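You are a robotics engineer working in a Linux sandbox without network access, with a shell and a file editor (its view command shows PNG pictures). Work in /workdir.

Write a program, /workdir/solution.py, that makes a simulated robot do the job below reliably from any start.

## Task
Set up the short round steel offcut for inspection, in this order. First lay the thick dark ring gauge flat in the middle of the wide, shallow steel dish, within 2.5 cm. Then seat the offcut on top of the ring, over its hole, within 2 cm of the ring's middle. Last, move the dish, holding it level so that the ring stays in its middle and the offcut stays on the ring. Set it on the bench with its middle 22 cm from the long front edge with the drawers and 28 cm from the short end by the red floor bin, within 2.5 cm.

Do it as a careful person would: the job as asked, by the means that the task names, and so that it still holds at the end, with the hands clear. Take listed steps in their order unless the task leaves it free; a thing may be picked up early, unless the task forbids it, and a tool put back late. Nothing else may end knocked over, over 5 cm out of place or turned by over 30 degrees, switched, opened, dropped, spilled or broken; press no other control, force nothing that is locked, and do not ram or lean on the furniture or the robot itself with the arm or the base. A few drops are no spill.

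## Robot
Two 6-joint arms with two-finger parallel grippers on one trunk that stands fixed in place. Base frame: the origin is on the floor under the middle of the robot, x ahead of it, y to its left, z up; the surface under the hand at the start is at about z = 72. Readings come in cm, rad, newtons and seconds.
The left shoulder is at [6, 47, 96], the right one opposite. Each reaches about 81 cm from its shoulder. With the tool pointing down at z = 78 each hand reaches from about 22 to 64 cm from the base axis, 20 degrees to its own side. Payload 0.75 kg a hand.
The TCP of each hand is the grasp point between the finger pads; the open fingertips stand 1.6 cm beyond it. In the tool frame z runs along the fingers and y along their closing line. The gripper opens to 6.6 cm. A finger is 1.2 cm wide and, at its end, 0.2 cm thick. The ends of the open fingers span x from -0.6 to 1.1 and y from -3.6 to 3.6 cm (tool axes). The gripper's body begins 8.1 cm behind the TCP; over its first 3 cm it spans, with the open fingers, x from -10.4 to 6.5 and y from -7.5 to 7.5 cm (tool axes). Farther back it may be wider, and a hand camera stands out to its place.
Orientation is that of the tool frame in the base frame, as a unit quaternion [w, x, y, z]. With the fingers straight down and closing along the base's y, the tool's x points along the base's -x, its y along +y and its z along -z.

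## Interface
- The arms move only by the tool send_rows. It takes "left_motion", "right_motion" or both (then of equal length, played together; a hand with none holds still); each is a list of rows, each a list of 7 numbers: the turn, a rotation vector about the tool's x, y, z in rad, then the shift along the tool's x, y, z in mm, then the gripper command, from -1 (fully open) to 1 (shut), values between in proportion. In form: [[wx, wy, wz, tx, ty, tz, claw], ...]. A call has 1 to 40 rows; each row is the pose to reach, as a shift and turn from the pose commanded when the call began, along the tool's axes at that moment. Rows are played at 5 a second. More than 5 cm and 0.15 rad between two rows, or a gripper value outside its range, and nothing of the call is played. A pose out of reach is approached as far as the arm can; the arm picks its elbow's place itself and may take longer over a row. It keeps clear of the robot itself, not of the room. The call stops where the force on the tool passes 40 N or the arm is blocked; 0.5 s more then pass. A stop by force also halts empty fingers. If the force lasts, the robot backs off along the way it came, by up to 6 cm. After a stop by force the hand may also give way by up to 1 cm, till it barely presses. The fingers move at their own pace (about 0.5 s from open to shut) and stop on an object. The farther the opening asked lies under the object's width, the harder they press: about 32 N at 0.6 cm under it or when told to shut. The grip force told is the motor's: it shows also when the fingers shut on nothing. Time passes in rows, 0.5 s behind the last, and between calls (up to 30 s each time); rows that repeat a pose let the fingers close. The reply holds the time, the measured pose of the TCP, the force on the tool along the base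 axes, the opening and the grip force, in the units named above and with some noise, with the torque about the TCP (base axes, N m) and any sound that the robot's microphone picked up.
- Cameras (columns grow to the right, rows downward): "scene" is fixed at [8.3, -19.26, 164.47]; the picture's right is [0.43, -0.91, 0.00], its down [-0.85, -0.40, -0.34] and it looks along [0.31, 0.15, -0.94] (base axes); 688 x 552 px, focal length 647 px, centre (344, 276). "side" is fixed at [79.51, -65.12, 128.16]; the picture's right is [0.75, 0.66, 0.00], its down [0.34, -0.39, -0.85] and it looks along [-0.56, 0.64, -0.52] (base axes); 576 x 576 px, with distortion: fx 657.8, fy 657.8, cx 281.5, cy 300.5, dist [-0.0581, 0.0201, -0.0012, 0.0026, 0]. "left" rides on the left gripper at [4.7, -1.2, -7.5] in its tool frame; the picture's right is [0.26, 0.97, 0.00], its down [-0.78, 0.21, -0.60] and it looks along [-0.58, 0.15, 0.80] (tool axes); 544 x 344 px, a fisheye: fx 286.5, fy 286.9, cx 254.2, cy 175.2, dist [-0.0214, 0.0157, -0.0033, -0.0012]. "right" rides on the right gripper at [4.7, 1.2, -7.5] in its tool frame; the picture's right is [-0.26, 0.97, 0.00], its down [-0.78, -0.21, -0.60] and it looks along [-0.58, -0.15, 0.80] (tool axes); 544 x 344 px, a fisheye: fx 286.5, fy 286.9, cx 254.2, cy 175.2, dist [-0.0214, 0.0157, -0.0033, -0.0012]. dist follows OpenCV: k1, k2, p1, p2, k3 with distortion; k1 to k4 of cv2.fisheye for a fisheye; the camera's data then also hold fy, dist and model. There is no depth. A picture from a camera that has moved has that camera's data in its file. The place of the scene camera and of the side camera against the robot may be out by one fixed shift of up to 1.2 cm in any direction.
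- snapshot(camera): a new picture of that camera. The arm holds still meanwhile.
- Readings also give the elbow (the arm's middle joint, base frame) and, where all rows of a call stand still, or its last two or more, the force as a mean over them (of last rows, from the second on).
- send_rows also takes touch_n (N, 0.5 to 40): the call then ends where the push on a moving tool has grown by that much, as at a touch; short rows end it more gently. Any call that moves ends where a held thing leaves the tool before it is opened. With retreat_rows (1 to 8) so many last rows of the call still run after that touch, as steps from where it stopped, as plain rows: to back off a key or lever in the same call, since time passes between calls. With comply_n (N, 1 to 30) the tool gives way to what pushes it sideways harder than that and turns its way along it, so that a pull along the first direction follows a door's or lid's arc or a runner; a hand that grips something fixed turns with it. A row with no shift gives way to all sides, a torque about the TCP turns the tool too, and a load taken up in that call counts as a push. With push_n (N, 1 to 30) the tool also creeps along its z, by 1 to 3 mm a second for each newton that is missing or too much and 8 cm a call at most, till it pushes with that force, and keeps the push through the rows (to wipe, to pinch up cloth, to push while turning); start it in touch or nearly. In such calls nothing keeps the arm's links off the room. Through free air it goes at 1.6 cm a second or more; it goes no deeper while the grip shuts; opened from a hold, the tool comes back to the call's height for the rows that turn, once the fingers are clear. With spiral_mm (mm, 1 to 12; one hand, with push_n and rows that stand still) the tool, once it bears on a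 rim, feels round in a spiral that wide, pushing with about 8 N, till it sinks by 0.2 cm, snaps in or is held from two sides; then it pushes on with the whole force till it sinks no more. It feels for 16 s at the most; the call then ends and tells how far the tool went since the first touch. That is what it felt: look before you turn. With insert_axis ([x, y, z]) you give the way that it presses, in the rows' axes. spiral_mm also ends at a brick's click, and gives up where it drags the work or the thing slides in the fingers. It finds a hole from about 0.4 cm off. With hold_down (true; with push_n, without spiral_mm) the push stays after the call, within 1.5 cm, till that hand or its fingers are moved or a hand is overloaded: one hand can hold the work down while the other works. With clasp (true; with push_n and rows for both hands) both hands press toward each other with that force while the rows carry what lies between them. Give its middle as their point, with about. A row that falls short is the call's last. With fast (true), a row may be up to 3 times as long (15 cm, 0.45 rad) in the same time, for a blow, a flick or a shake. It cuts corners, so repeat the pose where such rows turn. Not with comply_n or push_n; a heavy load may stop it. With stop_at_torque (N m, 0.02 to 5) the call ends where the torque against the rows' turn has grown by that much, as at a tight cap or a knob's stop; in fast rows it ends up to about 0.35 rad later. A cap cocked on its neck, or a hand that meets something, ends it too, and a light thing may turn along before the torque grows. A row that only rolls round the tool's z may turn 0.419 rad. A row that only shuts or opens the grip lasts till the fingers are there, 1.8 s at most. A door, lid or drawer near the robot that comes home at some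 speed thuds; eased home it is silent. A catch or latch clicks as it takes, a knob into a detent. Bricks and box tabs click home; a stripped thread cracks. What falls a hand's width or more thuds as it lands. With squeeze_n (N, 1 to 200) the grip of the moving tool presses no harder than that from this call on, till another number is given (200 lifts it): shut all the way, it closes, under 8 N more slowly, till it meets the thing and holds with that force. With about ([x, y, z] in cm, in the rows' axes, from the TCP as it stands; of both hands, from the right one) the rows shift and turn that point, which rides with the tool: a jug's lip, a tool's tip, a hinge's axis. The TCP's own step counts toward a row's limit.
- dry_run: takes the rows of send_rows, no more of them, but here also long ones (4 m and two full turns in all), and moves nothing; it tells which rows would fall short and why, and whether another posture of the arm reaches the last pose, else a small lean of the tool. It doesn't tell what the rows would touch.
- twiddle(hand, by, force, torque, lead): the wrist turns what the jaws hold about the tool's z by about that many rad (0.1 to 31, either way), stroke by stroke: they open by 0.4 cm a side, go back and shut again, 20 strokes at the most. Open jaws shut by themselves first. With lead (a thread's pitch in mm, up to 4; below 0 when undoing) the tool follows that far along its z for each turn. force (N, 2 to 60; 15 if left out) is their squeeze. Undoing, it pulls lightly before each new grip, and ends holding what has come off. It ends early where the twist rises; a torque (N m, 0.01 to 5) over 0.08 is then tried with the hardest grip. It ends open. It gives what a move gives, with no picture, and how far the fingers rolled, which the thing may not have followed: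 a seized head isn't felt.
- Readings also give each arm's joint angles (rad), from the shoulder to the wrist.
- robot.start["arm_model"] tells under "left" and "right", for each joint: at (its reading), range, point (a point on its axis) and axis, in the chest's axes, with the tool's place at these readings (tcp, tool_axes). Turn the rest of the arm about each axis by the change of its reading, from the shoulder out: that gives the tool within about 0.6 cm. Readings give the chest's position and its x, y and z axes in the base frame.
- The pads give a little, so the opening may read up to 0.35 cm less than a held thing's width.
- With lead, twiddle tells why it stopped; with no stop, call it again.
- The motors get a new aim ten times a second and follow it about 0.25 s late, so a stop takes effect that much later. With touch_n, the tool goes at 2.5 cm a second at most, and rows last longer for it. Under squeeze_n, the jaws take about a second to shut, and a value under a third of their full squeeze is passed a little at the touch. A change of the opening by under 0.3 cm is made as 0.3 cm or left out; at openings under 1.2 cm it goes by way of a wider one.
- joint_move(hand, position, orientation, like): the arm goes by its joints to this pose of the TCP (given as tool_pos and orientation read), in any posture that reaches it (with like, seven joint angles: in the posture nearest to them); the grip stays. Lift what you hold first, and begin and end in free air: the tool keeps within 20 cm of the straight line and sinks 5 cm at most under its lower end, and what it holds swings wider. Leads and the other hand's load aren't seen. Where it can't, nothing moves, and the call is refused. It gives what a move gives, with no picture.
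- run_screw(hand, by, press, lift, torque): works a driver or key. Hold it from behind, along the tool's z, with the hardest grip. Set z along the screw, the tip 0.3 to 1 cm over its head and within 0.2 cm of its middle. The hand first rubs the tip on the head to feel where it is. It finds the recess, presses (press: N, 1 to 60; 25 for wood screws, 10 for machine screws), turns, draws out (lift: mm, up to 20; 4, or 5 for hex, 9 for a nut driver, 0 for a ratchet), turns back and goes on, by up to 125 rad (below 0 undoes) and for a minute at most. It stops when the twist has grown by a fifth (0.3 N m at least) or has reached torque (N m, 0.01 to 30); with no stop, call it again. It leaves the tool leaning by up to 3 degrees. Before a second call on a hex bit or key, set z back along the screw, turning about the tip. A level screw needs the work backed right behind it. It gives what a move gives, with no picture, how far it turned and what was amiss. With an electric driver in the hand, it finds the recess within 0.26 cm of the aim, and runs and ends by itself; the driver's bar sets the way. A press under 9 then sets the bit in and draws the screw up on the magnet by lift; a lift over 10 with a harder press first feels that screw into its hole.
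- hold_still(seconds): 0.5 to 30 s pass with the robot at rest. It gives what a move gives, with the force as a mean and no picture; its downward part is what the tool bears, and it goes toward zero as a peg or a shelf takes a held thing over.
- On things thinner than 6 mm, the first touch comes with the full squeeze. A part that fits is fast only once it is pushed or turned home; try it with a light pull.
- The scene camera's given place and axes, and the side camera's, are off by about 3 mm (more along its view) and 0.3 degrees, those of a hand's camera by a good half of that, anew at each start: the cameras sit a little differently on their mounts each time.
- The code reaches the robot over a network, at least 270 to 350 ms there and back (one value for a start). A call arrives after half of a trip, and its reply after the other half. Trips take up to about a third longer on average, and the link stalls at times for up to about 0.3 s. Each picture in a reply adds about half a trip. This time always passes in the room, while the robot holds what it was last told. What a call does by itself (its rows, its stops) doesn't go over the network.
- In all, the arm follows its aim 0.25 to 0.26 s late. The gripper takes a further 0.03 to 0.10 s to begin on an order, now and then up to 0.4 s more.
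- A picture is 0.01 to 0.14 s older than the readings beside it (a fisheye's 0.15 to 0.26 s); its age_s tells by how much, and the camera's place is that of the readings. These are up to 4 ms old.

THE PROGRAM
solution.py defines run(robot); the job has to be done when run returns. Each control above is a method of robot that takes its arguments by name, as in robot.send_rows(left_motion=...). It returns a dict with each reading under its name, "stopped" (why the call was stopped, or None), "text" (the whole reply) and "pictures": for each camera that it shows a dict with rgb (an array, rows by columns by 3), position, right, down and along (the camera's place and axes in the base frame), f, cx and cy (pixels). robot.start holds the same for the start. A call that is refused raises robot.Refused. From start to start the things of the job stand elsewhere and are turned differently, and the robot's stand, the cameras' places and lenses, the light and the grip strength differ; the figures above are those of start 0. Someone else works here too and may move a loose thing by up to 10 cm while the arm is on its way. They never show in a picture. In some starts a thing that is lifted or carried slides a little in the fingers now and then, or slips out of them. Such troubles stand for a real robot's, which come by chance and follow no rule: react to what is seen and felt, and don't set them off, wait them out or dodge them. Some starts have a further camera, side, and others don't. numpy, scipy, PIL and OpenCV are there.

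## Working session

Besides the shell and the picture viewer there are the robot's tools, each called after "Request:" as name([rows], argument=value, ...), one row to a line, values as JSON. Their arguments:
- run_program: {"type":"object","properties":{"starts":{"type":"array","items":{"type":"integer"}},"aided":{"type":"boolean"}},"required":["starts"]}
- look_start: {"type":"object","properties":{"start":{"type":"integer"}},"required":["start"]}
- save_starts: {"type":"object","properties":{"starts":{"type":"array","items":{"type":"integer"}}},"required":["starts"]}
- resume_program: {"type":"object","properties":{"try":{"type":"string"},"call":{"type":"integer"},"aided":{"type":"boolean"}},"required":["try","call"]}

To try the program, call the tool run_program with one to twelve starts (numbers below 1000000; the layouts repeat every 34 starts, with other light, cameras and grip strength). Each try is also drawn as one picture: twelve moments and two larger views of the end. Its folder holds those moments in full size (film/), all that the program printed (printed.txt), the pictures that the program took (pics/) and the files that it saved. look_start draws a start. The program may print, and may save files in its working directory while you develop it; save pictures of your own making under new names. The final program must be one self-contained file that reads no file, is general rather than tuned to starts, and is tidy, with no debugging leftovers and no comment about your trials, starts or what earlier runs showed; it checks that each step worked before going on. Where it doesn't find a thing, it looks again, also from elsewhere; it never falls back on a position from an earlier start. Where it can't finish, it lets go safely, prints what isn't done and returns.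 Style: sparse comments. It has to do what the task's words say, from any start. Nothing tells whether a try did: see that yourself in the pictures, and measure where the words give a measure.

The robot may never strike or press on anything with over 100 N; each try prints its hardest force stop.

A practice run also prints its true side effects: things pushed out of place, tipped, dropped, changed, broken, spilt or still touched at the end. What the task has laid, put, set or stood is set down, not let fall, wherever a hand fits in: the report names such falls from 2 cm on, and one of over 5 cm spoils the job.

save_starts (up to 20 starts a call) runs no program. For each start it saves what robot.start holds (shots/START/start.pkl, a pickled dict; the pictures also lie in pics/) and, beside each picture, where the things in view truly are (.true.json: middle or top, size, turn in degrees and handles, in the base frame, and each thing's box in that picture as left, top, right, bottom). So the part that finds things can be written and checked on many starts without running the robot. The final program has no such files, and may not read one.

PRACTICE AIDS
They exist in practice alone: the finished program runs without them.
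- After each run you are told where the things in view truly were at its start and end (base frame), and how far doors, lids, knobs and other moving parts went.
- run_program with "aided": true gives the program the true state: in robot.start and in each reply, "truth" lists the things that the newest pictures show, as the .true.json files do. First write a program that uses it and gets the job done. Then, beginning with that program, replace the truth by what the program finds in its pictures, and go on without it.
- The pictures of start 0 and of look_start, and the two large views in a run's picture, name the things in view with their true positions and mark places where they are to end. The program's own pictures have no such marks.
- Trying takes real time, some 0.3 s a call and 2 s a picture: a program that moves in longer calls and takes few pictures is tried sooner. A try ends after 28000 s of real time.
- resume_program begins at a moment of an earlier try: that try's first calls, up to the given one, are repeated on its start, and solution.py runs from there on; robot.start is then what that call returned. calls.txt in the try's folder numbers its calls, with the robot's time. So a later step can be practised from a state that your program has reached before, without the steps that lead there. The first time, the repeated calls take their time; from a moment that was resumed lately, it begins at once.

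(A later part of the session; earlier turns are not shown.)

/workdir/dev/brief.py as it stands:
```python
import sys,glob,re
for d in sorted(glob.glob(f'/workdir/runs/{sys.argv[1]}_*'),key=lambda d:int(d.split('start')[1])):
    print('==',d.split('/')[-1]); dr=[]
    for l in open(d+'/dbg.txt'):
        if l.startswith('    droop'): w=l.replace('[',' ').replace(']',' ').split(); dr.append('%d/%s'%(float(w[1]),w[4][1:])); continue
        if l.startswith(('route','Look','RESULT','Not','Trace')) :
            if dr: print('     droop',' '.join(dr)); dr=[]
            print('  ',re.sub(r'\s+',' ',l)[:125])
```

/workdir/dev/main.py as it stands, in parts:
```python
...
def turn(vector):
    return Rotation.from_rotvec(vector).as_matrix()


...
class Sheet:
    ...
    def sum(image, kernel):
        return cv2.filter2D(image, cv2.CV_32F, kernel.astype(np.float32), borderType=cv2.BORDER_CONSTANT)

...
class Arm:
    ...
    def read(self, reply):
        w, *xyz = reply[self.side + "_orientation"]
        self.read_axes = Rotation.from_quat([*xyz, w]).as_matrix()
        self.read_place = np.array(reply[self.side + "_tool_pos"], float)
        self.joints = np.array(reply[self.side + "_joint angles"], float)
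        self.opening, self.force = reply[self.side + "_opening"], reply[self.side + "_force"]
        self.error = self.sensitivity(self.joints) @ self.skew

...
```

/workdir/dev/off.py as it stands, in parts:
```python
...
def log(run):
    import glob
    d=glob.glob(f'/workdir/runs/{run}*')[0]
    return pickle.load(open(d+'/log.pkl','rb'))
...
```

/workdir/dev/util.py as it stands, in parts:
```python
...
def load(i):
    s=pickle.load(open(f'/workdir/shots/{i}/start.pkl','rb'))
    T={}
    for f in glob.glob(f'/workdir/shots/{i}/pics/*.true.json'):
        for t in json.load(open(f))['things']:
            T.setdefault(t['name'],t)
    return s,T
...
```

Request:
run_program(starts=[4,5,6,8,9,10], aided=true)

```text
start 4: the program ran to its end; ended at 324 s after 159 calls; force stops 0; side effects: none; picture: runs/016_start4/film.png
truly, at the start (base frame, cm): thread ring gauge middle [49.7, -23.5, 73.2], turned 85.0 degrees; steel parts dish middle [42.2, -43.1, 74.1], turned -11.0 degrees; steel offcut middle [37.1, -9.1, 72.7], turned -179.0 degrees; steel bench top top [59.0, -60.0, 72.0], turned -180.0 degrees; bolt middle [59.0, -15.8, 72.9], turned 180.0 degrees
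truly, at the end (base frame, cm): thread ring gauge middle [46.3, 11.7, 74.6], turned 66.0 degrees; steel parts dish middle [46.0, 12.0, 74.1], turned -21.0 degrees; steel offcut middle [46.1, 12.4, 76.5], turned 129.0 degrees; steel bench top top [59.0, -60.0, 72.0], turned -180.0 degrees
truly, parts that move: red emergency stop slides from 0 (shut) to 6 (open) mm: 0 at the start, 0 to 0 on the way, 0 at the end; blue reset button slides from 0 (shut) to 4 (open) mm: -0 at the start, -0 to -0 on the way, -0 at the end; black stop button slides from 0 (shut) to 4 (open) mm: -0 at the start, -0 to -0 on the way, -0 at the end; green start button slides from 0 (shut) to 4 (open) mm: -0 at the start, -0 to -0 on the way, -0 at the end; left bench drawer slides from 0 (shut) to 380 (open) mm: 0 at the start, 0 to 0 on the way, 0 at the end; infeed switch turns from 0 (shut) to 60 (open) degrees: 0 at the start, 0 to 0 on the way, 0 at the end; outfeed switch turns from 0 (shut) to 60 (open) degrees: 0 at the start, 0 to 0 on the way, 0 at the end; coolant pump switch turns from 0 (shut) to 60 (open) degrees: 60 at the start, 60 to 60 on the way, 60 at the end
Looking again: the ring is not where it was.
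Done.
RESULT ring 0.4 offcut 0.7 tilt 0 goal 0.0 most dish tilt 4

start 5: the program ran to its end; ended at 234 s after 119 calls; force stops 0; side effects: none; picture: runs/016_start5/film.png
truly, at the start (base frame, cm): thread ring gauge middle [48.6, -32.6, 73.2], turned 108.0 degrees; steel parts dish middle [44.9, -47.5, 74.1], turned 147.0 degrees; steel offcut middle [25.6, -35.9, 72.7], turned 52.0 degrees; steel bench top top [54.0, -65.0, 72.0], turned -180.0 degrees; bolt middle [54.0, -25.4, 72.9], turned 180.0 degrees; left bench drawer middle [37.5, -15.0, 60.3], slid to 0.0 (shut 0.0, open 38.0); outfeed switch middle [66.6, -39.0, 79.7], turned to 0.0 degrees (shut 0.0, open 60.0); infeed switch middle [66.6, -32.0, 79.7], turned to 0.0 degrees (shut 0.0, open 60.0); green start button middle [66.6, -46.0, 79.1], slid to -0.0 (shut 0.0, open 0.4); black stop button middle [66.6, -52.5, 79.1], slid to -0.0 (shut 0.0, open 0.4)
truly, at the end (base frame, cm): thread ring gauge middle [41.0, 6.4, 74.6], turned 89.0 degrees; steel parts dish middle [41.0, 6.6, 74.1], turned 147.0 degrees; steel offcut middle [40.8, 7.0, 76.5], turned 47.0 degrees; steel bench top top [54.0, -65.0, 72.0], turned -180.0 degrees; blue reset button middle [66.6, -59.0, 79.1], slid to -0.0 (shut 0.0, open 0.4); red emergency stop middle [68.0, -66.3, 80.9], slid to 0.0 (shut 0.0, open 0.6); black stop button middle [66.6, -52.5, 79.1], slid to -0.0 (shut 0.0, open 0.4); green start button middle [66.6, -46.0, 79.1], slid to -0.0 (shut 0.0, open 0.4); outfeed switch middle [66.6, -39.0, 79.7], turned to 0.0 degrees (shut 0.0, open 60.0); yellow zero button middle [76.5, -59.0, 79.1], slid to -0.0 (shut 0.0, open 0.4); grey jog pusher button middle [76.5, -52.5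, 79.1], slid to -0.0 (shut 0.0, open 0.4); infeed switch middle [66.6, -32.0, 79.7], turned to 0.0 degrees (shut 0.0, open 60.0)
truly, parts that move: left bench drawer slides from 0 (shut) to 380 (open) mm: 0 at the start, 0 to 0 on the way, 0 at the end; outfeed switch turns from 0 (shut) to 60 (open) degrees: 0 at the start, 0 to 0 on the way, 0 at the end; infeed switch turns from 0 (shut) to 60 (open) degrees: 0 at the start, 0 to 0 on the way, 0 at the end; green start button slides from 0 (shut) to 4 (open) mm: -0 at the start, -0 to -0 on the way, -0 at the end; black stop button slides from 0 (shut) to 4 (open) mm: -0 at the start, -0 to -0 on the way, -0 at the end; blue reset button slides from 0 (shut) to 4 (open) mm: -0 at the start, -0 to -0 on the way, -0 at the end; red emergency stop slides from 0 (shut) to 6 (open) mm: 0 at the start, 0 to 0 on the way, 0 at the end; yellow zero button slides from 0 (shut) to 4 (open) mm: -0 at the start, -0 to -0 on the way, -0 at the end
Done.
RESULT ring 0.2 offcut 0.6 tilt 0 goal 0.4 most dish tilt 5

start 6: the program ran to its end; ended at 265 s after 123 calls; force stops 0; side effects: none; picture: runs/016_start6/film.png
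truly, at the start (base frame, cm): thread ring gauge middle [39.5, -12.9, 73.2], turned -61.0 degrees; steel parts dish middle [48.6, -36.9, 74.1], turned -36.0 degrees; steel offcut middle [36.5, -6.3, 72.7], turned 165.0 degrees; steel bench top top [54.0, -60.0, 72.0], turned -180.0 degrees; bolt middle [54.0, -4.9, 72.9], turned 180.0 degrees; outfeed switch middle [66.6, -34.0, 79.7], turned to 0.0 degrees (shut 0.0, open 60.0); infeed switch middle [66.6, -27.0, 79.7], turned to 0.0 degrees (shut 0.0, open 60.0); green start button middle [66.6, -41.0, 79.1], slid to -0.0 (shut 0.0, open 0.4); black stop button middle [66.6, -47.5, 79.1], slid to -0.0 (shut 0.0, open 0.4); blue reset button middle [66.6, -54.0, 79.1], slid to -0.0 (shut 0.0, open 0.4); bronze drive nut middle [70.0, -2.0, 74.0], turned -160.0 degrees; bronze drive nut middle [71.0, 7.0, 74.0], turned -140.0 degrees; bronze drive nut middle [71.0, -10.0, 74.0], turned 180.0 degrees; work lamp switch middle [76.5, -34.0, 79.7], turned to 60.0 degrees (shut 0.0, open 60.0); coolant pump switch middle [76.5, -27.0, 79.7], turned to 60.0 degrees (shut 0.0, open 60.0); white jog dies button middle [76.5, -41.0, 79.1], slid to -0.0 (shut 0.0, open 0.4)
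truly, at the end (base frame, cm): thread ring gauge middle [40.8, 12.9, 74.6], turned -98.0 degrees; steel parts dish middle [40.3, 13.1, 74.1], turned -30.0 degrees; steel offcut middle [40.4, 13.3, 76.5], turned 125.0 degrees; steel bench top top [54.0, -60.0, 72.0], turned -180.0 degrees; red emergency stop middle [68.0, -61.3, 80.9], slid to 0.0 (shut 0.0, open 0.6); blue reset button middle [66.6, -54.0, 79.1], slid to -0.0 (shut 0.0, open 0.4); black stop button middle [66.6, -47.5, 79.1], slid to -0.0 (shut 0.0, open 0.4); green start button middle [66.6, -41.0, 79.1], slid to -0.0 (shut 0.0, open 0.4); outfeed switch middle [66.6, -34.0, 79.7], turned to 0.0 degrees (shut 0.0, open 60.0); yellow zero button middle [76.5, -54.0, 79.1], slid to -0.0 (shut 0.0, open 0.4); grey jog pusher button middle [76.5, -47.5, 79.1], slid to -0.0 (shut 0.0, open 0.4)
truly, parts that move: outfeed switch turns from 0 (shut) to 60 (open) degrees: 0 at the start, 0 to 0 on the way, 0 at the end; infeed switch turns from 0 (shut) to 60 (open) degrees: 0 at the start, 0 to 0 on the way, 0 at the end; green start button slides from 0 (shut) to 4 (open) mm: -0 at the start, -0 to -0 on the way, -0 at the end; black stop button slides from 0 (shut) to 4 (open) mm: -0 at the start, -0 to -0 on the way, -0 at the end; blue reset button slides from 0 (shut) to 4 (open) mm: -0 at the start, -0 to -0 on the way, -0 at the end; work lamp switch turns from 0 (shut) to 60 (open) degrees: 60 at the start, 60 to 60 on the way, 60 at the end; coolant pump switch turns from 0 (shut) to 60 (open) degrees: 60 at the start, 60 to 60 on the way, 60 at the end; white jog dies button slides from 0 (shut) to 4 (open) mm: -0 at the start, -0 to -0 on the way, -0 at the end
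Done.
RESULT ring 0.5 offcut 0.6 tilt 0 goal 1.3 most dish tilt 6

start 8: the program ran to its end; ended at 304 s after 141 calls; force stops 0; side effects: none; picture: runs/016_start8/film.png
truly, at the start (base frame, cm): thread ring gauge middle [36.0, 8.7, 73.2], turned -54.0 degrees; steel parts dish middle [31.7, -11.9, 74.1], turned 6.0 degrees; steel offcut middle [24.3, 4.6, 72.7], turned 89.0 degrees; steel bench top top [54.0, -55.0, 72.0], turned 180.0 degrees; bolt middle [54.0, 6.2, 72.9], turned 180.0 degrees; infeed switch middle [66.6, -22.0, 79.7], turned to 0.0 degrees (shut 0.0, open 60.0); left bench drawer middle [37.5, -5.0, 60.3], slid to 0.0 (shut 0.0, open 38.0); outfeed switch middle [66.6, -29.0, 79.7], turned to 0.0 degrees (shut 0.0, open 60.0); bronze drive nut middle [71.0, -5.0, 74.0], turned 180.0 degrees; bronze drive nut middle [70.0, 3.0, 74.0], turned -160.0 degrees; coolant pump switch middle [76.5, -22.0, 79.7], turned to 60.0 degrees (shut 0.0, open 60.0); work lamp switch middle [76.5, -29.0, 79.7], turned to 60.0 degrees (shut 0.0, open 60.0); bronze drive nut middle [71.0, 12.0, 74.0], turned -140.0 degrees
truly, at the end (base frame, cm): thread ring gauge middle [41.6, 17.4, 74.6], turned -59.0 degrees; steel parts dish middle [41.3, 16.9, 74.1], turned 1.0 degrees; steel offcut middle [41.2, 18.5, 76.5], turned 173.0 degrees
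truly, parts that move: infeed switch turns from 0 (shut) to 60 (open) degrees: 0 at the start, 0 to 0 on the way, 0 at the end; left bench drawer slides from 0 (shut) to 380 (open) mm: 0 at the start, 0 to 0 on the way, 0 at the end; outfeed switch turns from 0 (shut) to 60 (open) degrees: 0 at the start, 0 to 0 on the way, 0 at the end; coolant pump switch turns from 0 (shut) to 60 (open) degrees: 60 at the start, 60 to 60 on the way, 60 at the end; work lamp switch turns from 0 (shut) to 60 (open) degrees: 60 at the start, 60 to 60 on the way, 60 at the end; red emergency stop slides from 0 (shut) to 6 (open) mm: 0 at the start, 0 to 0 on the way, 0 at the end; blue reset button slides from 0 (shut) to 4 (open) mm: -0 at the start, -0 to -0 on the way, -0 at the end; green start button slides from 0 (shut) to 4 (open) mm: -0 at the start, -0 to -0 on the way, -0 at the end
Looking again: the ring is not where it was.
Done.
RESULT ring 0.6 offcut 1.2 tilt 0 goal 0.3 most dish tilt 5

start 9: the program ran to its end; ended at 243 s after 116 calls; force stops 0; side effects: none; picture: runs/016_start9/film.png
truly, at the start (base frame, cm): thread ring gauge middle [49.4, -3.5, 73.2], turned -52.0 degrees; steel parts dish middle [40.6, -42.3, 74.1], turned -49.0 degrees; steel offcut middle [36.5, -27.4, 72.7], turned 86.0 degrees; steel bench top top [59.0, -60.0, 72.0], turned -180.0 degrees; bolt middle [59.0, -7.4, 72.9], turned 180.0 degrees; left bench drawer middle [42.5, -10.0, 60.3], slid to 0.0 (shut 0.0, open 38.0)
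truly, at the end (base frame, cm): thread ring gauge middle [45.7, 12.6, 74.6], turned -76.0 degrees; steel parts dish middle [45.6, 12.7, 74.1], turned -35.0 degrees; steel offcut middle [45.1, 12.9, 76.5], turned 91.0 degrees; steel bench top top [59.0, -60.0, 72.0], turned -180.0 degrees; blue reset button middle [71.6, -54.0, 79.1], slid to -0.0 (shut 0.0, open 0.4); black stop button middle [71.6, -47.5, 79.1], slid to -0.0 (shut 0.0, open 0.4); green start button middle [71.6, -41.0, 79.1], slid to -0.0 (shut 0.0, open 0.4)
truly, parts that move: left bench drawer slides from 0 (shut) to 380 (open) mm: 0 at the start, 0 to 0 on the way, 0 at the end; red emergency stop slides from 0 (shut) to 6 (open) mm: 0 at the start, 0 to 0 on the way, 0 at the end; blue reset button slides from 0 (shut) to 4 (open) mm: -0 at the start, -0 to -0 on the way, -0 at the end; black stop button slides from 0 (shut) to 4 (open) mm: -0 at the start, -0 to -0 on the way, -0 at the end; green start button slides from 0 (shut) to 4 (open) mm: -0 at the start, -0 to -0 on the way, -0 at the end; infeed switch turns from 0 (shut) to 60 (open) degrees: 0 at the start, 0 to 0 on the way, 0 at the end; outfeed switch turns from 0 (shut) to 60 (open) degrees: 0 at the start, 0 to 0 on the way, 0 at the end; coolant pump switch turns from 0 (shut) to 60 (open) degrees: 60 at the start, 60 to 60 on the way, 60 at the end
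Done.
RESULT ring 0.1 offcut 0.7 tilt 0 goal 0.8 most dish tilt 2

start 10: the program ran to its end; ended at 352 s after 175 calls; force stops 0; side effects: none; picture: runs/016_start10/film.png
truly, at the start (base frame, cm): thread ring gauge middle [39.7, -11.0, 73.2], turned 133.0 degrees; steel parts dish middle [33.3, -35.2, 74.1], turned -99.0 degrees; steel offcut middle [32.6, -20.9, 72.7], turned 147.0 degrees; steel bench top top [54.0, -55.0, 72.0], turned -180.0 degrees; black stop button middle [66.6, -42.5, 79.1], slid to -0.0 (shut 0.0, open 0.4); green start button middle [66.6, -36.0, 79.1], slid to -0.0 (shut 0.0, open 0.4); blue reset button middle [66.6, -49.0, 79.1], slid to -0.0 (shut 0.0, open 0.4); outfeed switch middle [66.6, -29.0, 79.7], turned to 0.0 degrees (shut 0.0, open 60.0); bolt middle [54.0, -14.6, 72.9], turned 180.0 degrees; red emergency stop middle [68.0, -56.3, 80.9], slid to 0.0 (shut 0.0, open 0.6); infeed switch middle [66.6, -22.0, 79.7], turned to 0.0 degrees (shut 0.0, open 60.0); oil can middle [76.0, 36.0, 81.3], turned -172.0 degrees
truly, at the end (base frame, cm): thread ring gauge middle [41.7, 16.3, 74.6], turned 97.0 degrees; steel parts dish middle [41.6, 16.2, 74.1], turned -100.0 degrees; steel offcut middle [41.5, 17.5, 76.5], turned 129.0 degrees; steel bench top top [54.0, -55.0, 72.0], turned -180.0 degrees; red emergency stop middle [68.0, -56.3, 80.9], slid to 0.0 (shut 0.0, open 0.6); blue reset button middle [66.6, -49.0, 79.1], slid to -0.0 (shut 0.0, open 0.4); black stop button middle [66.6, -42.5, 79.1], slid to -0.0 (shut 0.0, open 0.4); green start button middle [66.6, -36.0, 79.1], slid to -0.0 (shut 0.0, open 0.4)
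truly, parts that move: black stop button slides from 0 (shut) to 4 (open) mm: -0 at the start, -0 to -0 on the way, -0 at the end; green start button slides from 0 (shut) to 4 (open) mm: -0 at the start, -0 to -0 on the way, -0 at the end; blue reset button slides from 0 (shut) to 4 (open) mm: -0 at the start, -0 to -0 on the way, -0 at the end; outfeed switch turns from 0 (shut) to 60 (open) degrees: 0 at the start, 0 to 0 on the way, 0 at the end; red emergency stop slides from 0 (shut) to 6 (open) mm: 0 at the start, 0 to 0 on the way, 0 at the end; infeed switch turns from 0 (shut) to 60 (open) degrees: 0 at the start, 0 to 0 on the way, 0 at the end; left bench drawer slides from 0 (shut) to 380 (open) mm: 0 at the start, 0 to 0 on the way, 0 at the end; coolant pump switch turns from 0 (shut) to 60 (open) degrees: 60 at the start, 60 to 60 on the way, 60 at the end
Looking again: the ring is not where it was.
Looking again: the right arm stopped in row 8 (right hand): the held thing left the tool; the commanded pose is now the measured one.
Looking again: the dish has shifted in the fingers.
Done.
RESULT ring 0.1 offcut 1.2 tilt 0 goal 1.0 most dish tilt 10
```

```bash
cd /workdir/dev; python3 brief.py 016; for r in 4 8 10; do grep -B12 -A8 -m1 "ring is not where" ../runs/016_start$r/dbg.txt | grep -v "^  go\|news\|reg " | cut -c1-170; echo; done
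```

```text
== 016_start4
   route right ring [ 49. -22. 72.] [ 42. -42. 73.] [[30, 0, 0], [8, 0, 0]] 0.0 
   Looking again: the ring is not where it was. 
   route right ring [ 52. -14. 72.] [ 42. -42. 73.] [[21, 15, 0], [8, 15, 0]] 1.1 
   route right offcut [36. -8. 72.] [ 42. -42. 76.] [[52, 0, 0], [8, 0, 0]] 0.1 
   route right dish [ 42. -42. 72.] [35. 8. 72.] [[-7, 0, 18], [2, 0, 18]] 6.8 
     droop 5/.75 10/.64 10/.61 10/.58 10/.54 10/.52 10/.53 11/.52
   route left dish [35. 8. 72.] [45. 13. 72.] [[-8, 0, -18], [-26, 0, -18]] 2.3 
     droop -2/.89 -2/.9 -2/.82
   RESULT ring 0.4 offcut 0.7 tilt 0 goal 0.0 most dish tilt 4 
== 016_start5
   route right ring [ 47. -32. 72.] [ 44. -47. 73.] [[19, 0, 0], [-1, 0, 0]] 0.0 
   route right offcut [ 24. -36. 72.] [ 44. -47. 76.] [[1, -10, 0], [-1, -10, 0]] 1.0 
   route right dish [ 44. -47. 72.] [40. 7. 72.] [[-31, 0, 18], [-32, 0, 18]] 1.6 
     droop 10/.59 14/.46 13/.48 13/.46 12/.47 13/.45 13/.46
   RESULT ring 0.2 offcut 0.6 tilt 0 goal 0.4 most dish tilt 5 
== 016_start6
   route right ring [ 39. -13. 72.] [ 48. -37. 73.] [[61, 0, 0], [13, 0, 0]] 0.2 
   route right offcut [36. -6. 72.] [ 48. -37. 76.] [[54, 0, 0], [13, 0, 0]] 0.1 
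   route right dish [ 48. -37. 72.] [40. 12. 72.] [[-32, 0, 18], [-30, 0, 18]] 6.2 
     droop 9/.68 9/.67 10/.65 10/.6 9/.61 10/.61 10/.59 10/.57
   RESULT ring 0.5 offcut 0.6 tilt 0 goal 1.3 most dish tilt 6 
== 016_start8
   route right ring [37. 8. 72.] [ 33. -13. 73.] [[61, 20, 0], [52, 20, 0]] 3.5 
   Looking again: the ring is not where it was. 
   route right ring [43. 1. 72.] [ 33. -13. 73.] [[52, 20, 0], [52, 20, 0]] 2.2 
   route right offcut [25. 4. 72.] [ 33. -12. 76.] [[-36, -20, 0], [52, -20, 0]] 3.4 
   route right dish [ 33. -13. 72.] [32. 8. 72.] [[7, 0, 18], [5, 0, 18]] 5.4 
     droop 5/.68 9/.52 9/.48 10/.47 10/.44
   route left dish [32. 8. 72.] [42. 16. 72.] [[-26, 0, -18], [-26, 0, -18]] 0.2 
     droop -10/.6 -10/.59 -11/.59 -11/.55
   RESULT ring 0.6 offcut 1.2 tilt 0 goal 0.3 most dish tilt 5 
== 016_start9
   route right ring [49. -3. 72.] [ 40. -42. 73.] [[46, 20, 0], [9, 20, 0]] 2.8 
   route right offcut [ 36. -27. 72.] [ 40. -42. 76.] [[19, 0, 0], [9, 0, 0]] 0.1 
   route right dish [ 40. -42. 72.] [46. 13. 72.] [[-36, 0, 18], [-34, 0, 18]] 8.6 
     droop 3/.86 3/.85 3/.84 3/.84 3/.8 3/.84 3/.82
   RESULT ring 0.1 offcut 0.7 tilt 0 goal 0.8 most dish tilt 2 
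== 016_start10
   route right ring [ 39. -10. 72.] [ 33. -34. 73.] [[48, 0, 0], [26, 0, 0]] 0.0 
   Looking again: the ring is not where it was. 
   route right ring [ 37. -14. 72.] [ 33. -34. 73.] [[47, 0, 0], [26, 0, 0]] 0.0 
   Looking again: the right arm stopped in row 8 (right hand): the held thing left the tool; the commanded pose is now the measu
   route right ring [ 36. -17. 72.] [ 33. -34. 73.] [[45, 0, 0], [26, 0, 0]] 0.0 
   route right offcut [ 32. -19. 72.] [ 33. -34. 76.] [[47, 0, 0], [26, 0, 0]] 0.0 
   route right dish [ 33. -34. 72.] [37. 8. 72.] [[11, 0, 18], [1, 0, 18]] 9.2 
     droop 8/.5 8/.5 8/.51 9/.5 8/.49 9/.49
   route left dish [37. 8. 72.] [41. 18. 72.] [[8, 0, -18], [5, 0, -18]] 0.5 
     droop -5/.65 -9/.6 -10/.57 -18/.35
   Looking again: the dish has shifted in the fingers. 
   RESULT ring 0.1 offcut 1.2 tilt 0 goal 1.0 most dish tilt 10 
    find ring [ 49.1 -22.4  72. ] -> [ 49.2  -22.43] 0.80 [ 47.65 -23.47] 0.14
  [21 right] {'gauge': ([52.6, -14.8, 73.2], 0)}
    find ring [ 49.2 -22.4  72. ] ->
  [23 right] 
Looking again: the ring is not where it was.
  [26 scene] 
    find dish [ 41.  -17.5  72. ] -> [ 41.66 -42.05] 0.88
    find ring [ 41.  -17.5  72. ] -> [ 52.04 -13.67] 0.92 [ 26.35 -35.59] 0.26
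    find ring [ 41.7 -42.   73.4] -> [ 47.54 -47.83] 0.19 [ 39.38 -46.47] 0.14
    find offcut [ 41.  -17.5  72. ] -> [36.46 -8.03] 0.96 [ 35.99 -62.54] 0.44
    find offcut [ 41.7 -42.   73.4] -> [ 36.19 -46.67] 0.20 [ 44.68 -36.29] 0.11

    find ring [36.9  7.9 72. ] -> [36.93  7.88] 0.50 [36.31  6.84] 0.30
  [21 right] {'gauge': ([42.1, 1.6, 73.2], 0)}
    find ring [36.9  7.9 72. ] ->
  [23 right] 
Looking again: the ring is not where it was.
  [26 scene] 
    find dish [ 41.  -17.5  72. ] -> [ 32.72 -12.62] 0.67
    find ring [ 41.  -17.5  72. ] -> [43.02  0.94] 0.82 [32.21 -9.78] 0.29
    find ring [ 32.7 -12.6  73.4] -> [ 34.11 -15.57] 0.33 [ 29.87 -10.8 ] 0.30
    find offcut [ 41.  -17.5  72. ] -> [25.2   3.82] 0.92 [20.85 17.25] 0.19
    find offcut [ 32.7 -12.6  73.4] -> [ 33.42 -10.86] 0.18 [ 30.56 -17.4 ] 0.15

    find ring [39.2 -9.5 72. ] -> [39.12 -9.6 ] 0.78 [ 37.29 -10.27] 0.14
  [21 right] {'gauge': ([37.2, -15.6, 73.2], 0)}
    find ring [39.1 -9.6 72. ] -> [ 37.46 -12.46] 0.14
  [23 right] 
Looking again: the ring is not where it was.
  [26 scene] 
    find dish [ 41.  -17.5  72. ] -> [ 32.72 -33.79] 0.84
    find ring [ 41.  -17.5  72. ] -> [ 36.51 -14.11] 0.73 [ 67.41 -35.46] 0.31
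    find ring [ 32.7 -33.8  73.4] -> [ 32.95 -36.77] 0.31 [ 32.46 -38.57] 0.25
    find offcut [ 41.  -17.5  72. ] -> [ 31.96 -19.4 ] 0.95 [ 36.21 -40.83] 0.33
    find offcut [ 32.7 -33.8  73.4] -> [ 33.59 -32.89] 0.20 [ 37.69 -39.51] 0.19
```

```bash
cd /workdir/dev; cat > pinch.py <<'EOF'
import off,sys,glob,re,numpy as np,main as M
np.set_printoptions(precision=2,suppress=True,linewidth=220)
for d in sorted(sum([glob.glob(f'/workdir/runs/{p}_*') for p in sys.argv[1:]],[])):
    run=d.split('/')[-1]; txt=open(d+'/dbg.txt').read().split('\n'); L=pickle=None
    L=__import__('pickle').load(open(d+'/log.pkl','rb')); calls={}; n=0
    for k,(name,kw,o) in enumerate(L):
        if name in('start','look','follow'): continue
        n+=1; calls[n]=k
    for i,l in enumerate(txt):
        if 'gripped dish' not in l: continue
        n=int(re.search(r'\[(\d+) ',txt[i+1]).group(1)); k=calls[n]; info=L[k+1][1]; o=L[k][2]; rep=L[k-1][2]
        T=[t for t in o['truth'] if t['name'].endswith('dish')]
        if not T: continue
        T=T[0]; R=M.turn(info['error'][:3])@info['axes']; p=info['place']+info['error'][3:]; tip=p+1.6*R[:,2]
        out=R[:2,1]*np.sign(-R[:2,1]@R[:2,2]); ang=np.degrees(np.arctan2(out[1],out[0]))
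        dr=[]
        for m in txt[i:]:
            if m.startswith('route'): break
            if 'droop' in m: dr.append(m.replace('[',' ').replace(']',' ').split()[1:4:2])
        yaw=T.get('turn',T.get('turned'))
        print(run,info['side'][0],'tipz %.2f'%(tip[2]-72),'lean %.1f'%np.degrees(np.arcsin(abs(R[2,1]))),'rel yaw %.0f'%((ang-yaw)%360),'open',info['opening'],'F',rep[info['side']+'_grip_force'],txt[i-1].strip(),'droop',dr[0],dr[min(2,len(dr)-1)])
EOF
python3 pinch.py 013 015 016 2>&1 | tail -40
```

```text
Traceback (most recent call last):
  File "/workdir/dev/pinch.py", line 21, in <module>
    print(run,info['side'][0],'tipz %.2f'%(tip[2]-72),'lean %.1f'%np.degrees(np.arcsin(abs(R[2,1]))),'rel yaw %.0f'%((ang-yaw)%360),'open',info['opening'],'F',rep[info['side']+'_grip_force'],txt[i-1].strip(),'droop',dr[0],dr[min(2,len(dr)-1)])
                                                                                                                      ~~~^~~~
TypeError: unsupported operand type(s) for -: 'float' and 'NoneType'
```

```bash
cd /workdir/dev; python3 - <<'EOF'
import off
L=off.log('016_start4')
print([t for t in L[0][2]['truth'] if t['name'].endswith(('dish','offcut','gauge'))])
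EOF
```

```text
[{'name': 'thread ring gauge', 'centre': [49.7, -23.5, 73.2], 'size': [5.3, 5.0, 2.4], 'yaw': 85.0, 'tilt': 0, 'foot_top_z': [72.0, 74.4]}, {'name': 'steel parts dish', 'centre': [42.2, -43.1, 74.1], 'size': [15.0, 14.6, 4.2], 'yaw': -11.0, 'tilt': 0, 'foot_top_z': [72.0, 76.2]}, {'name': 'steel offcut', 'centre': [37.1, -9.1, 72.7], 'size': [2.2, 2.2, 1.4], 'yaw': -179.0, 'tilt': 0, 'foot_top_z': [72.0, 73.4]}]
```

```bash
cd /workdir/dev; sed -i "s/yaw=T.get('turn',T.get('turned'))/yaw=T['yaw']/" pinch.py; python3 pinch.py 013 015 016 2>&1 | tail -40
```

```text
013_start0 r tipz 1.82 lean 18.2 rel yaw 327 open 0.35 F 31.9 off [ 0.28 -0.22 -0.16] droop ['10.', '-5.'] ['11.', '-5.']
013_start13 r tipz 2.09 lean 18.4 rel yaw 220 open 0.24 F 32.9 off [-0.29  0.19  0.05] droop ['8.', '0.'] ['9.', '0.']
013_start14 r tipz 1.86 lean 18.0 rel yaw 169 open 0.23 F 33.0 off [ 0.01 -0.   -0.05] droop ['3.', '0.'] ['3.', '0.']
013_start14 l tipz 1.79 lean 18.2 rel yaw 141 open 0.23 F 33.1 off [ 0.03  0.04 -0.03] droop ['5.', '1.'] ['6.', '1.']
015_start0 r tipz 1.74 lean 17.9 rel yaw 326 open 0.32 F 31.4 off [-0.14  0.12 -0.09] droop ['2.', '-3.'] ['3.', '-2.']
015_start3 r tipz 1.84 lean 18.2 rel yaw 15 open 0.25 F 33.2 off [0.   0.04 0.  ] droop ['3.', '0.'] ['3.', '-1.']
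015_start3 l tipz 1.96 lean 18.9 rel yaw 162 open 0.33 F 33.2 off [0.08 0.09 0.04] droop ['-1.', '1.'] ['-1.', '1.']
015_start4 r tipz 1.77 lean 18.1 rel yaw 257 open 0.42 F 32.8 off [ 0.04 -0.05 -0.04] droop ['2.', '-5.'] ['2.', '-5.']
015_start4 l tipz 1.71 lean 17.9 rel yaw 170 open 0.31 F 32.8 off [-0.06  0.   -0.16] droop ['4.', '-2.'] ['4.', '-2.']
015_start4 l tipz 1.91 lean 18.0 rel yaw 168 open 0.25 F 33.2 off [0.18 0.11 0.03] droop ['3.', '-1.'] ['4.', '-1.']
015_start4 l tipz 1.80 lean 18.2 rel yaw 183 open 0.39 F 32.5 off [ 0.06 -0.1  -0.03] droop ['3.', '1.'] ['3.', '1.']
015_start4 l tipz 1.83 lean 17.9 rel yaw 186 open 0.36 F 32.4 off [ 0.01 -0.04  0.08] droop ['3.', '2.'] ['4.', '3.']
015_start4 l tipz 1.73 lean 18.5 rel yaw 190 open 0.28 F 32.7 off [ 0.15  0.12 -0.14] droop ['3.', '1.'] ['3.', '1.']
015_start4 l tipz 1.74 lean 18.0 rel yaw 103 open 0.39 F 32.7 off [-0.06  0.11 -0.13] droop ['-3.', '0.'] ['-4.', '-1.']
Traceback (most recent call last):
  File "/workdir/dev/pinch.py", line 21, in <module>
    print(run,info['side'][0],'tipz %.2f'%(tip[2]-72),'lean %.1f'%np.degrees(np.arcsin(abs(R[2,1]))),'rel yaw %.0f'%((ang-yaw)%360),'open',info['opening'],'F',rep[info['side']+'_grip_force'],txt[i-1].strip(),'droop',dr[0],dr[min(2,len(dr)-1)])
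                                                                                                                                                                                                                        ~~^^^
IndexError: list index out of range
```

```bash
cd /workdir/dev; sed -i "s/        yaw=T\['yaw'\]/        if not dr: continue\n        yaw=T['yaw']/" pinch.py; python3 pinch.py 015 016 2>&1 | tail -12; grep -n "gripped dish" -A1 ../runs/016_start{4,5,9}/dbg.txt | cut -c1-70
```

```text
015_start4 l tipz 1.74 lean 18.0 rel yaw 103 open 0.39 F 32.7 off [-0.06  0.11 -0.13] droop ['-3.', '0.'] ['-4.', '-1.']
015_start4 l tipz 1.70 lean 18.2 rel yaw 192 open 0.28 F 32.4 off [-0.11  0.1  -0.33] droop ['4.', '0.'] ['6.', '0.']
015_start5 r tipz 1.82 lean 18.1 rel yaw 118 open 0.26 F 21.9 off [0.02 0.04 0.08] droop ['8.', '-2.'] ['12.', '-1.']
016_start10 r tipz 1.86 lean 18.5 rel yaw 18 open 0.34 F 23.0 off [-0.09 -0.02  0.02] droop ['8.', '-6.'] ['8.', '-6.']
016_start10 l tipz 1.81 lean 17.8 rel yaw 203 open 0.41 F 22.8 off [-0.1   0.05 -0.02] droop ['-5.', '0.'] ['-10.', '0.']
016_start4 r tipz 1.89 lean 18.3 rel yaw 271 open 0.25 F 33.1 off [ 0.3  -0.06  0.02] droop ['5.', '-1.'] ['10.', '-1.']
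016_start4 l tipz 1.98 lean 18.6 rel yaw 84 open 0.34 F 33.2 off [ 0.05 -0.12  0.01] droop ['-2.', '1.'] ['-2.', '1.']
016_start5 r tipz 1.87 lean 18.0 rel yaw 91 open 0.26 F 22.0 off [-0.09  0.07  0.05] droop ['10.', '0.'] ['13.', '0.']
016_start6 r tipz 1.83 lean 17.5 rel yaw 272 open 0.25 F 33.1 off [-0.09  0.09 -0.07] droop ['9.', '-1.'] ['10.', '-1.']
016_start8 r tipz 1.78 lean 17.8 rel yaw 270 open 0.23 F 32.3 off [-0.04  0.07 -0.05] droop ['5.', '-1.'] ['9.', '-1.']
016_start8 l tipz 1.72 lean 18.3 rel yaw 63 open 0.25 F 32.6 off [-0.13 -0.12 -0.17] droop ['-10.', '1.'] ['-11.', '1.']
016_start9 r tipz 1.92 lean 18.5 rel yaw 275 open 0.36 F 25.0 off [ 0.02 -0.    0.04] droop ['3.', '-4.'] ['3.', '-4.']
../runs/016_start4/dbg.txt:210:  gripped dish 0.25
../runs/016_start4/dbg.txt-211-  [99 right] {'gauge': ([42.5, -43.1, 7
--
../runs/016_start4/dbg.txt:282:  gripped dish 0.34
../runs/016_start4/dbg.txt-283-  [141 left] {'gauge': ([36.0, 6.9, 74.
--
../runs/016_start5/dbg.txt:199:  gripped dish 0.26
../runs/016_start5/dbg.txt-200-  [90 right] {'gauge': ([44.8, -47.7, 7
--
../runs/016_start9/dbg.txt:187:  gripped dish 0.36
../runs/016_start9/dbg.txt-188-  [87 right] {'gauge': ([40.3, -42.1, 7
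```

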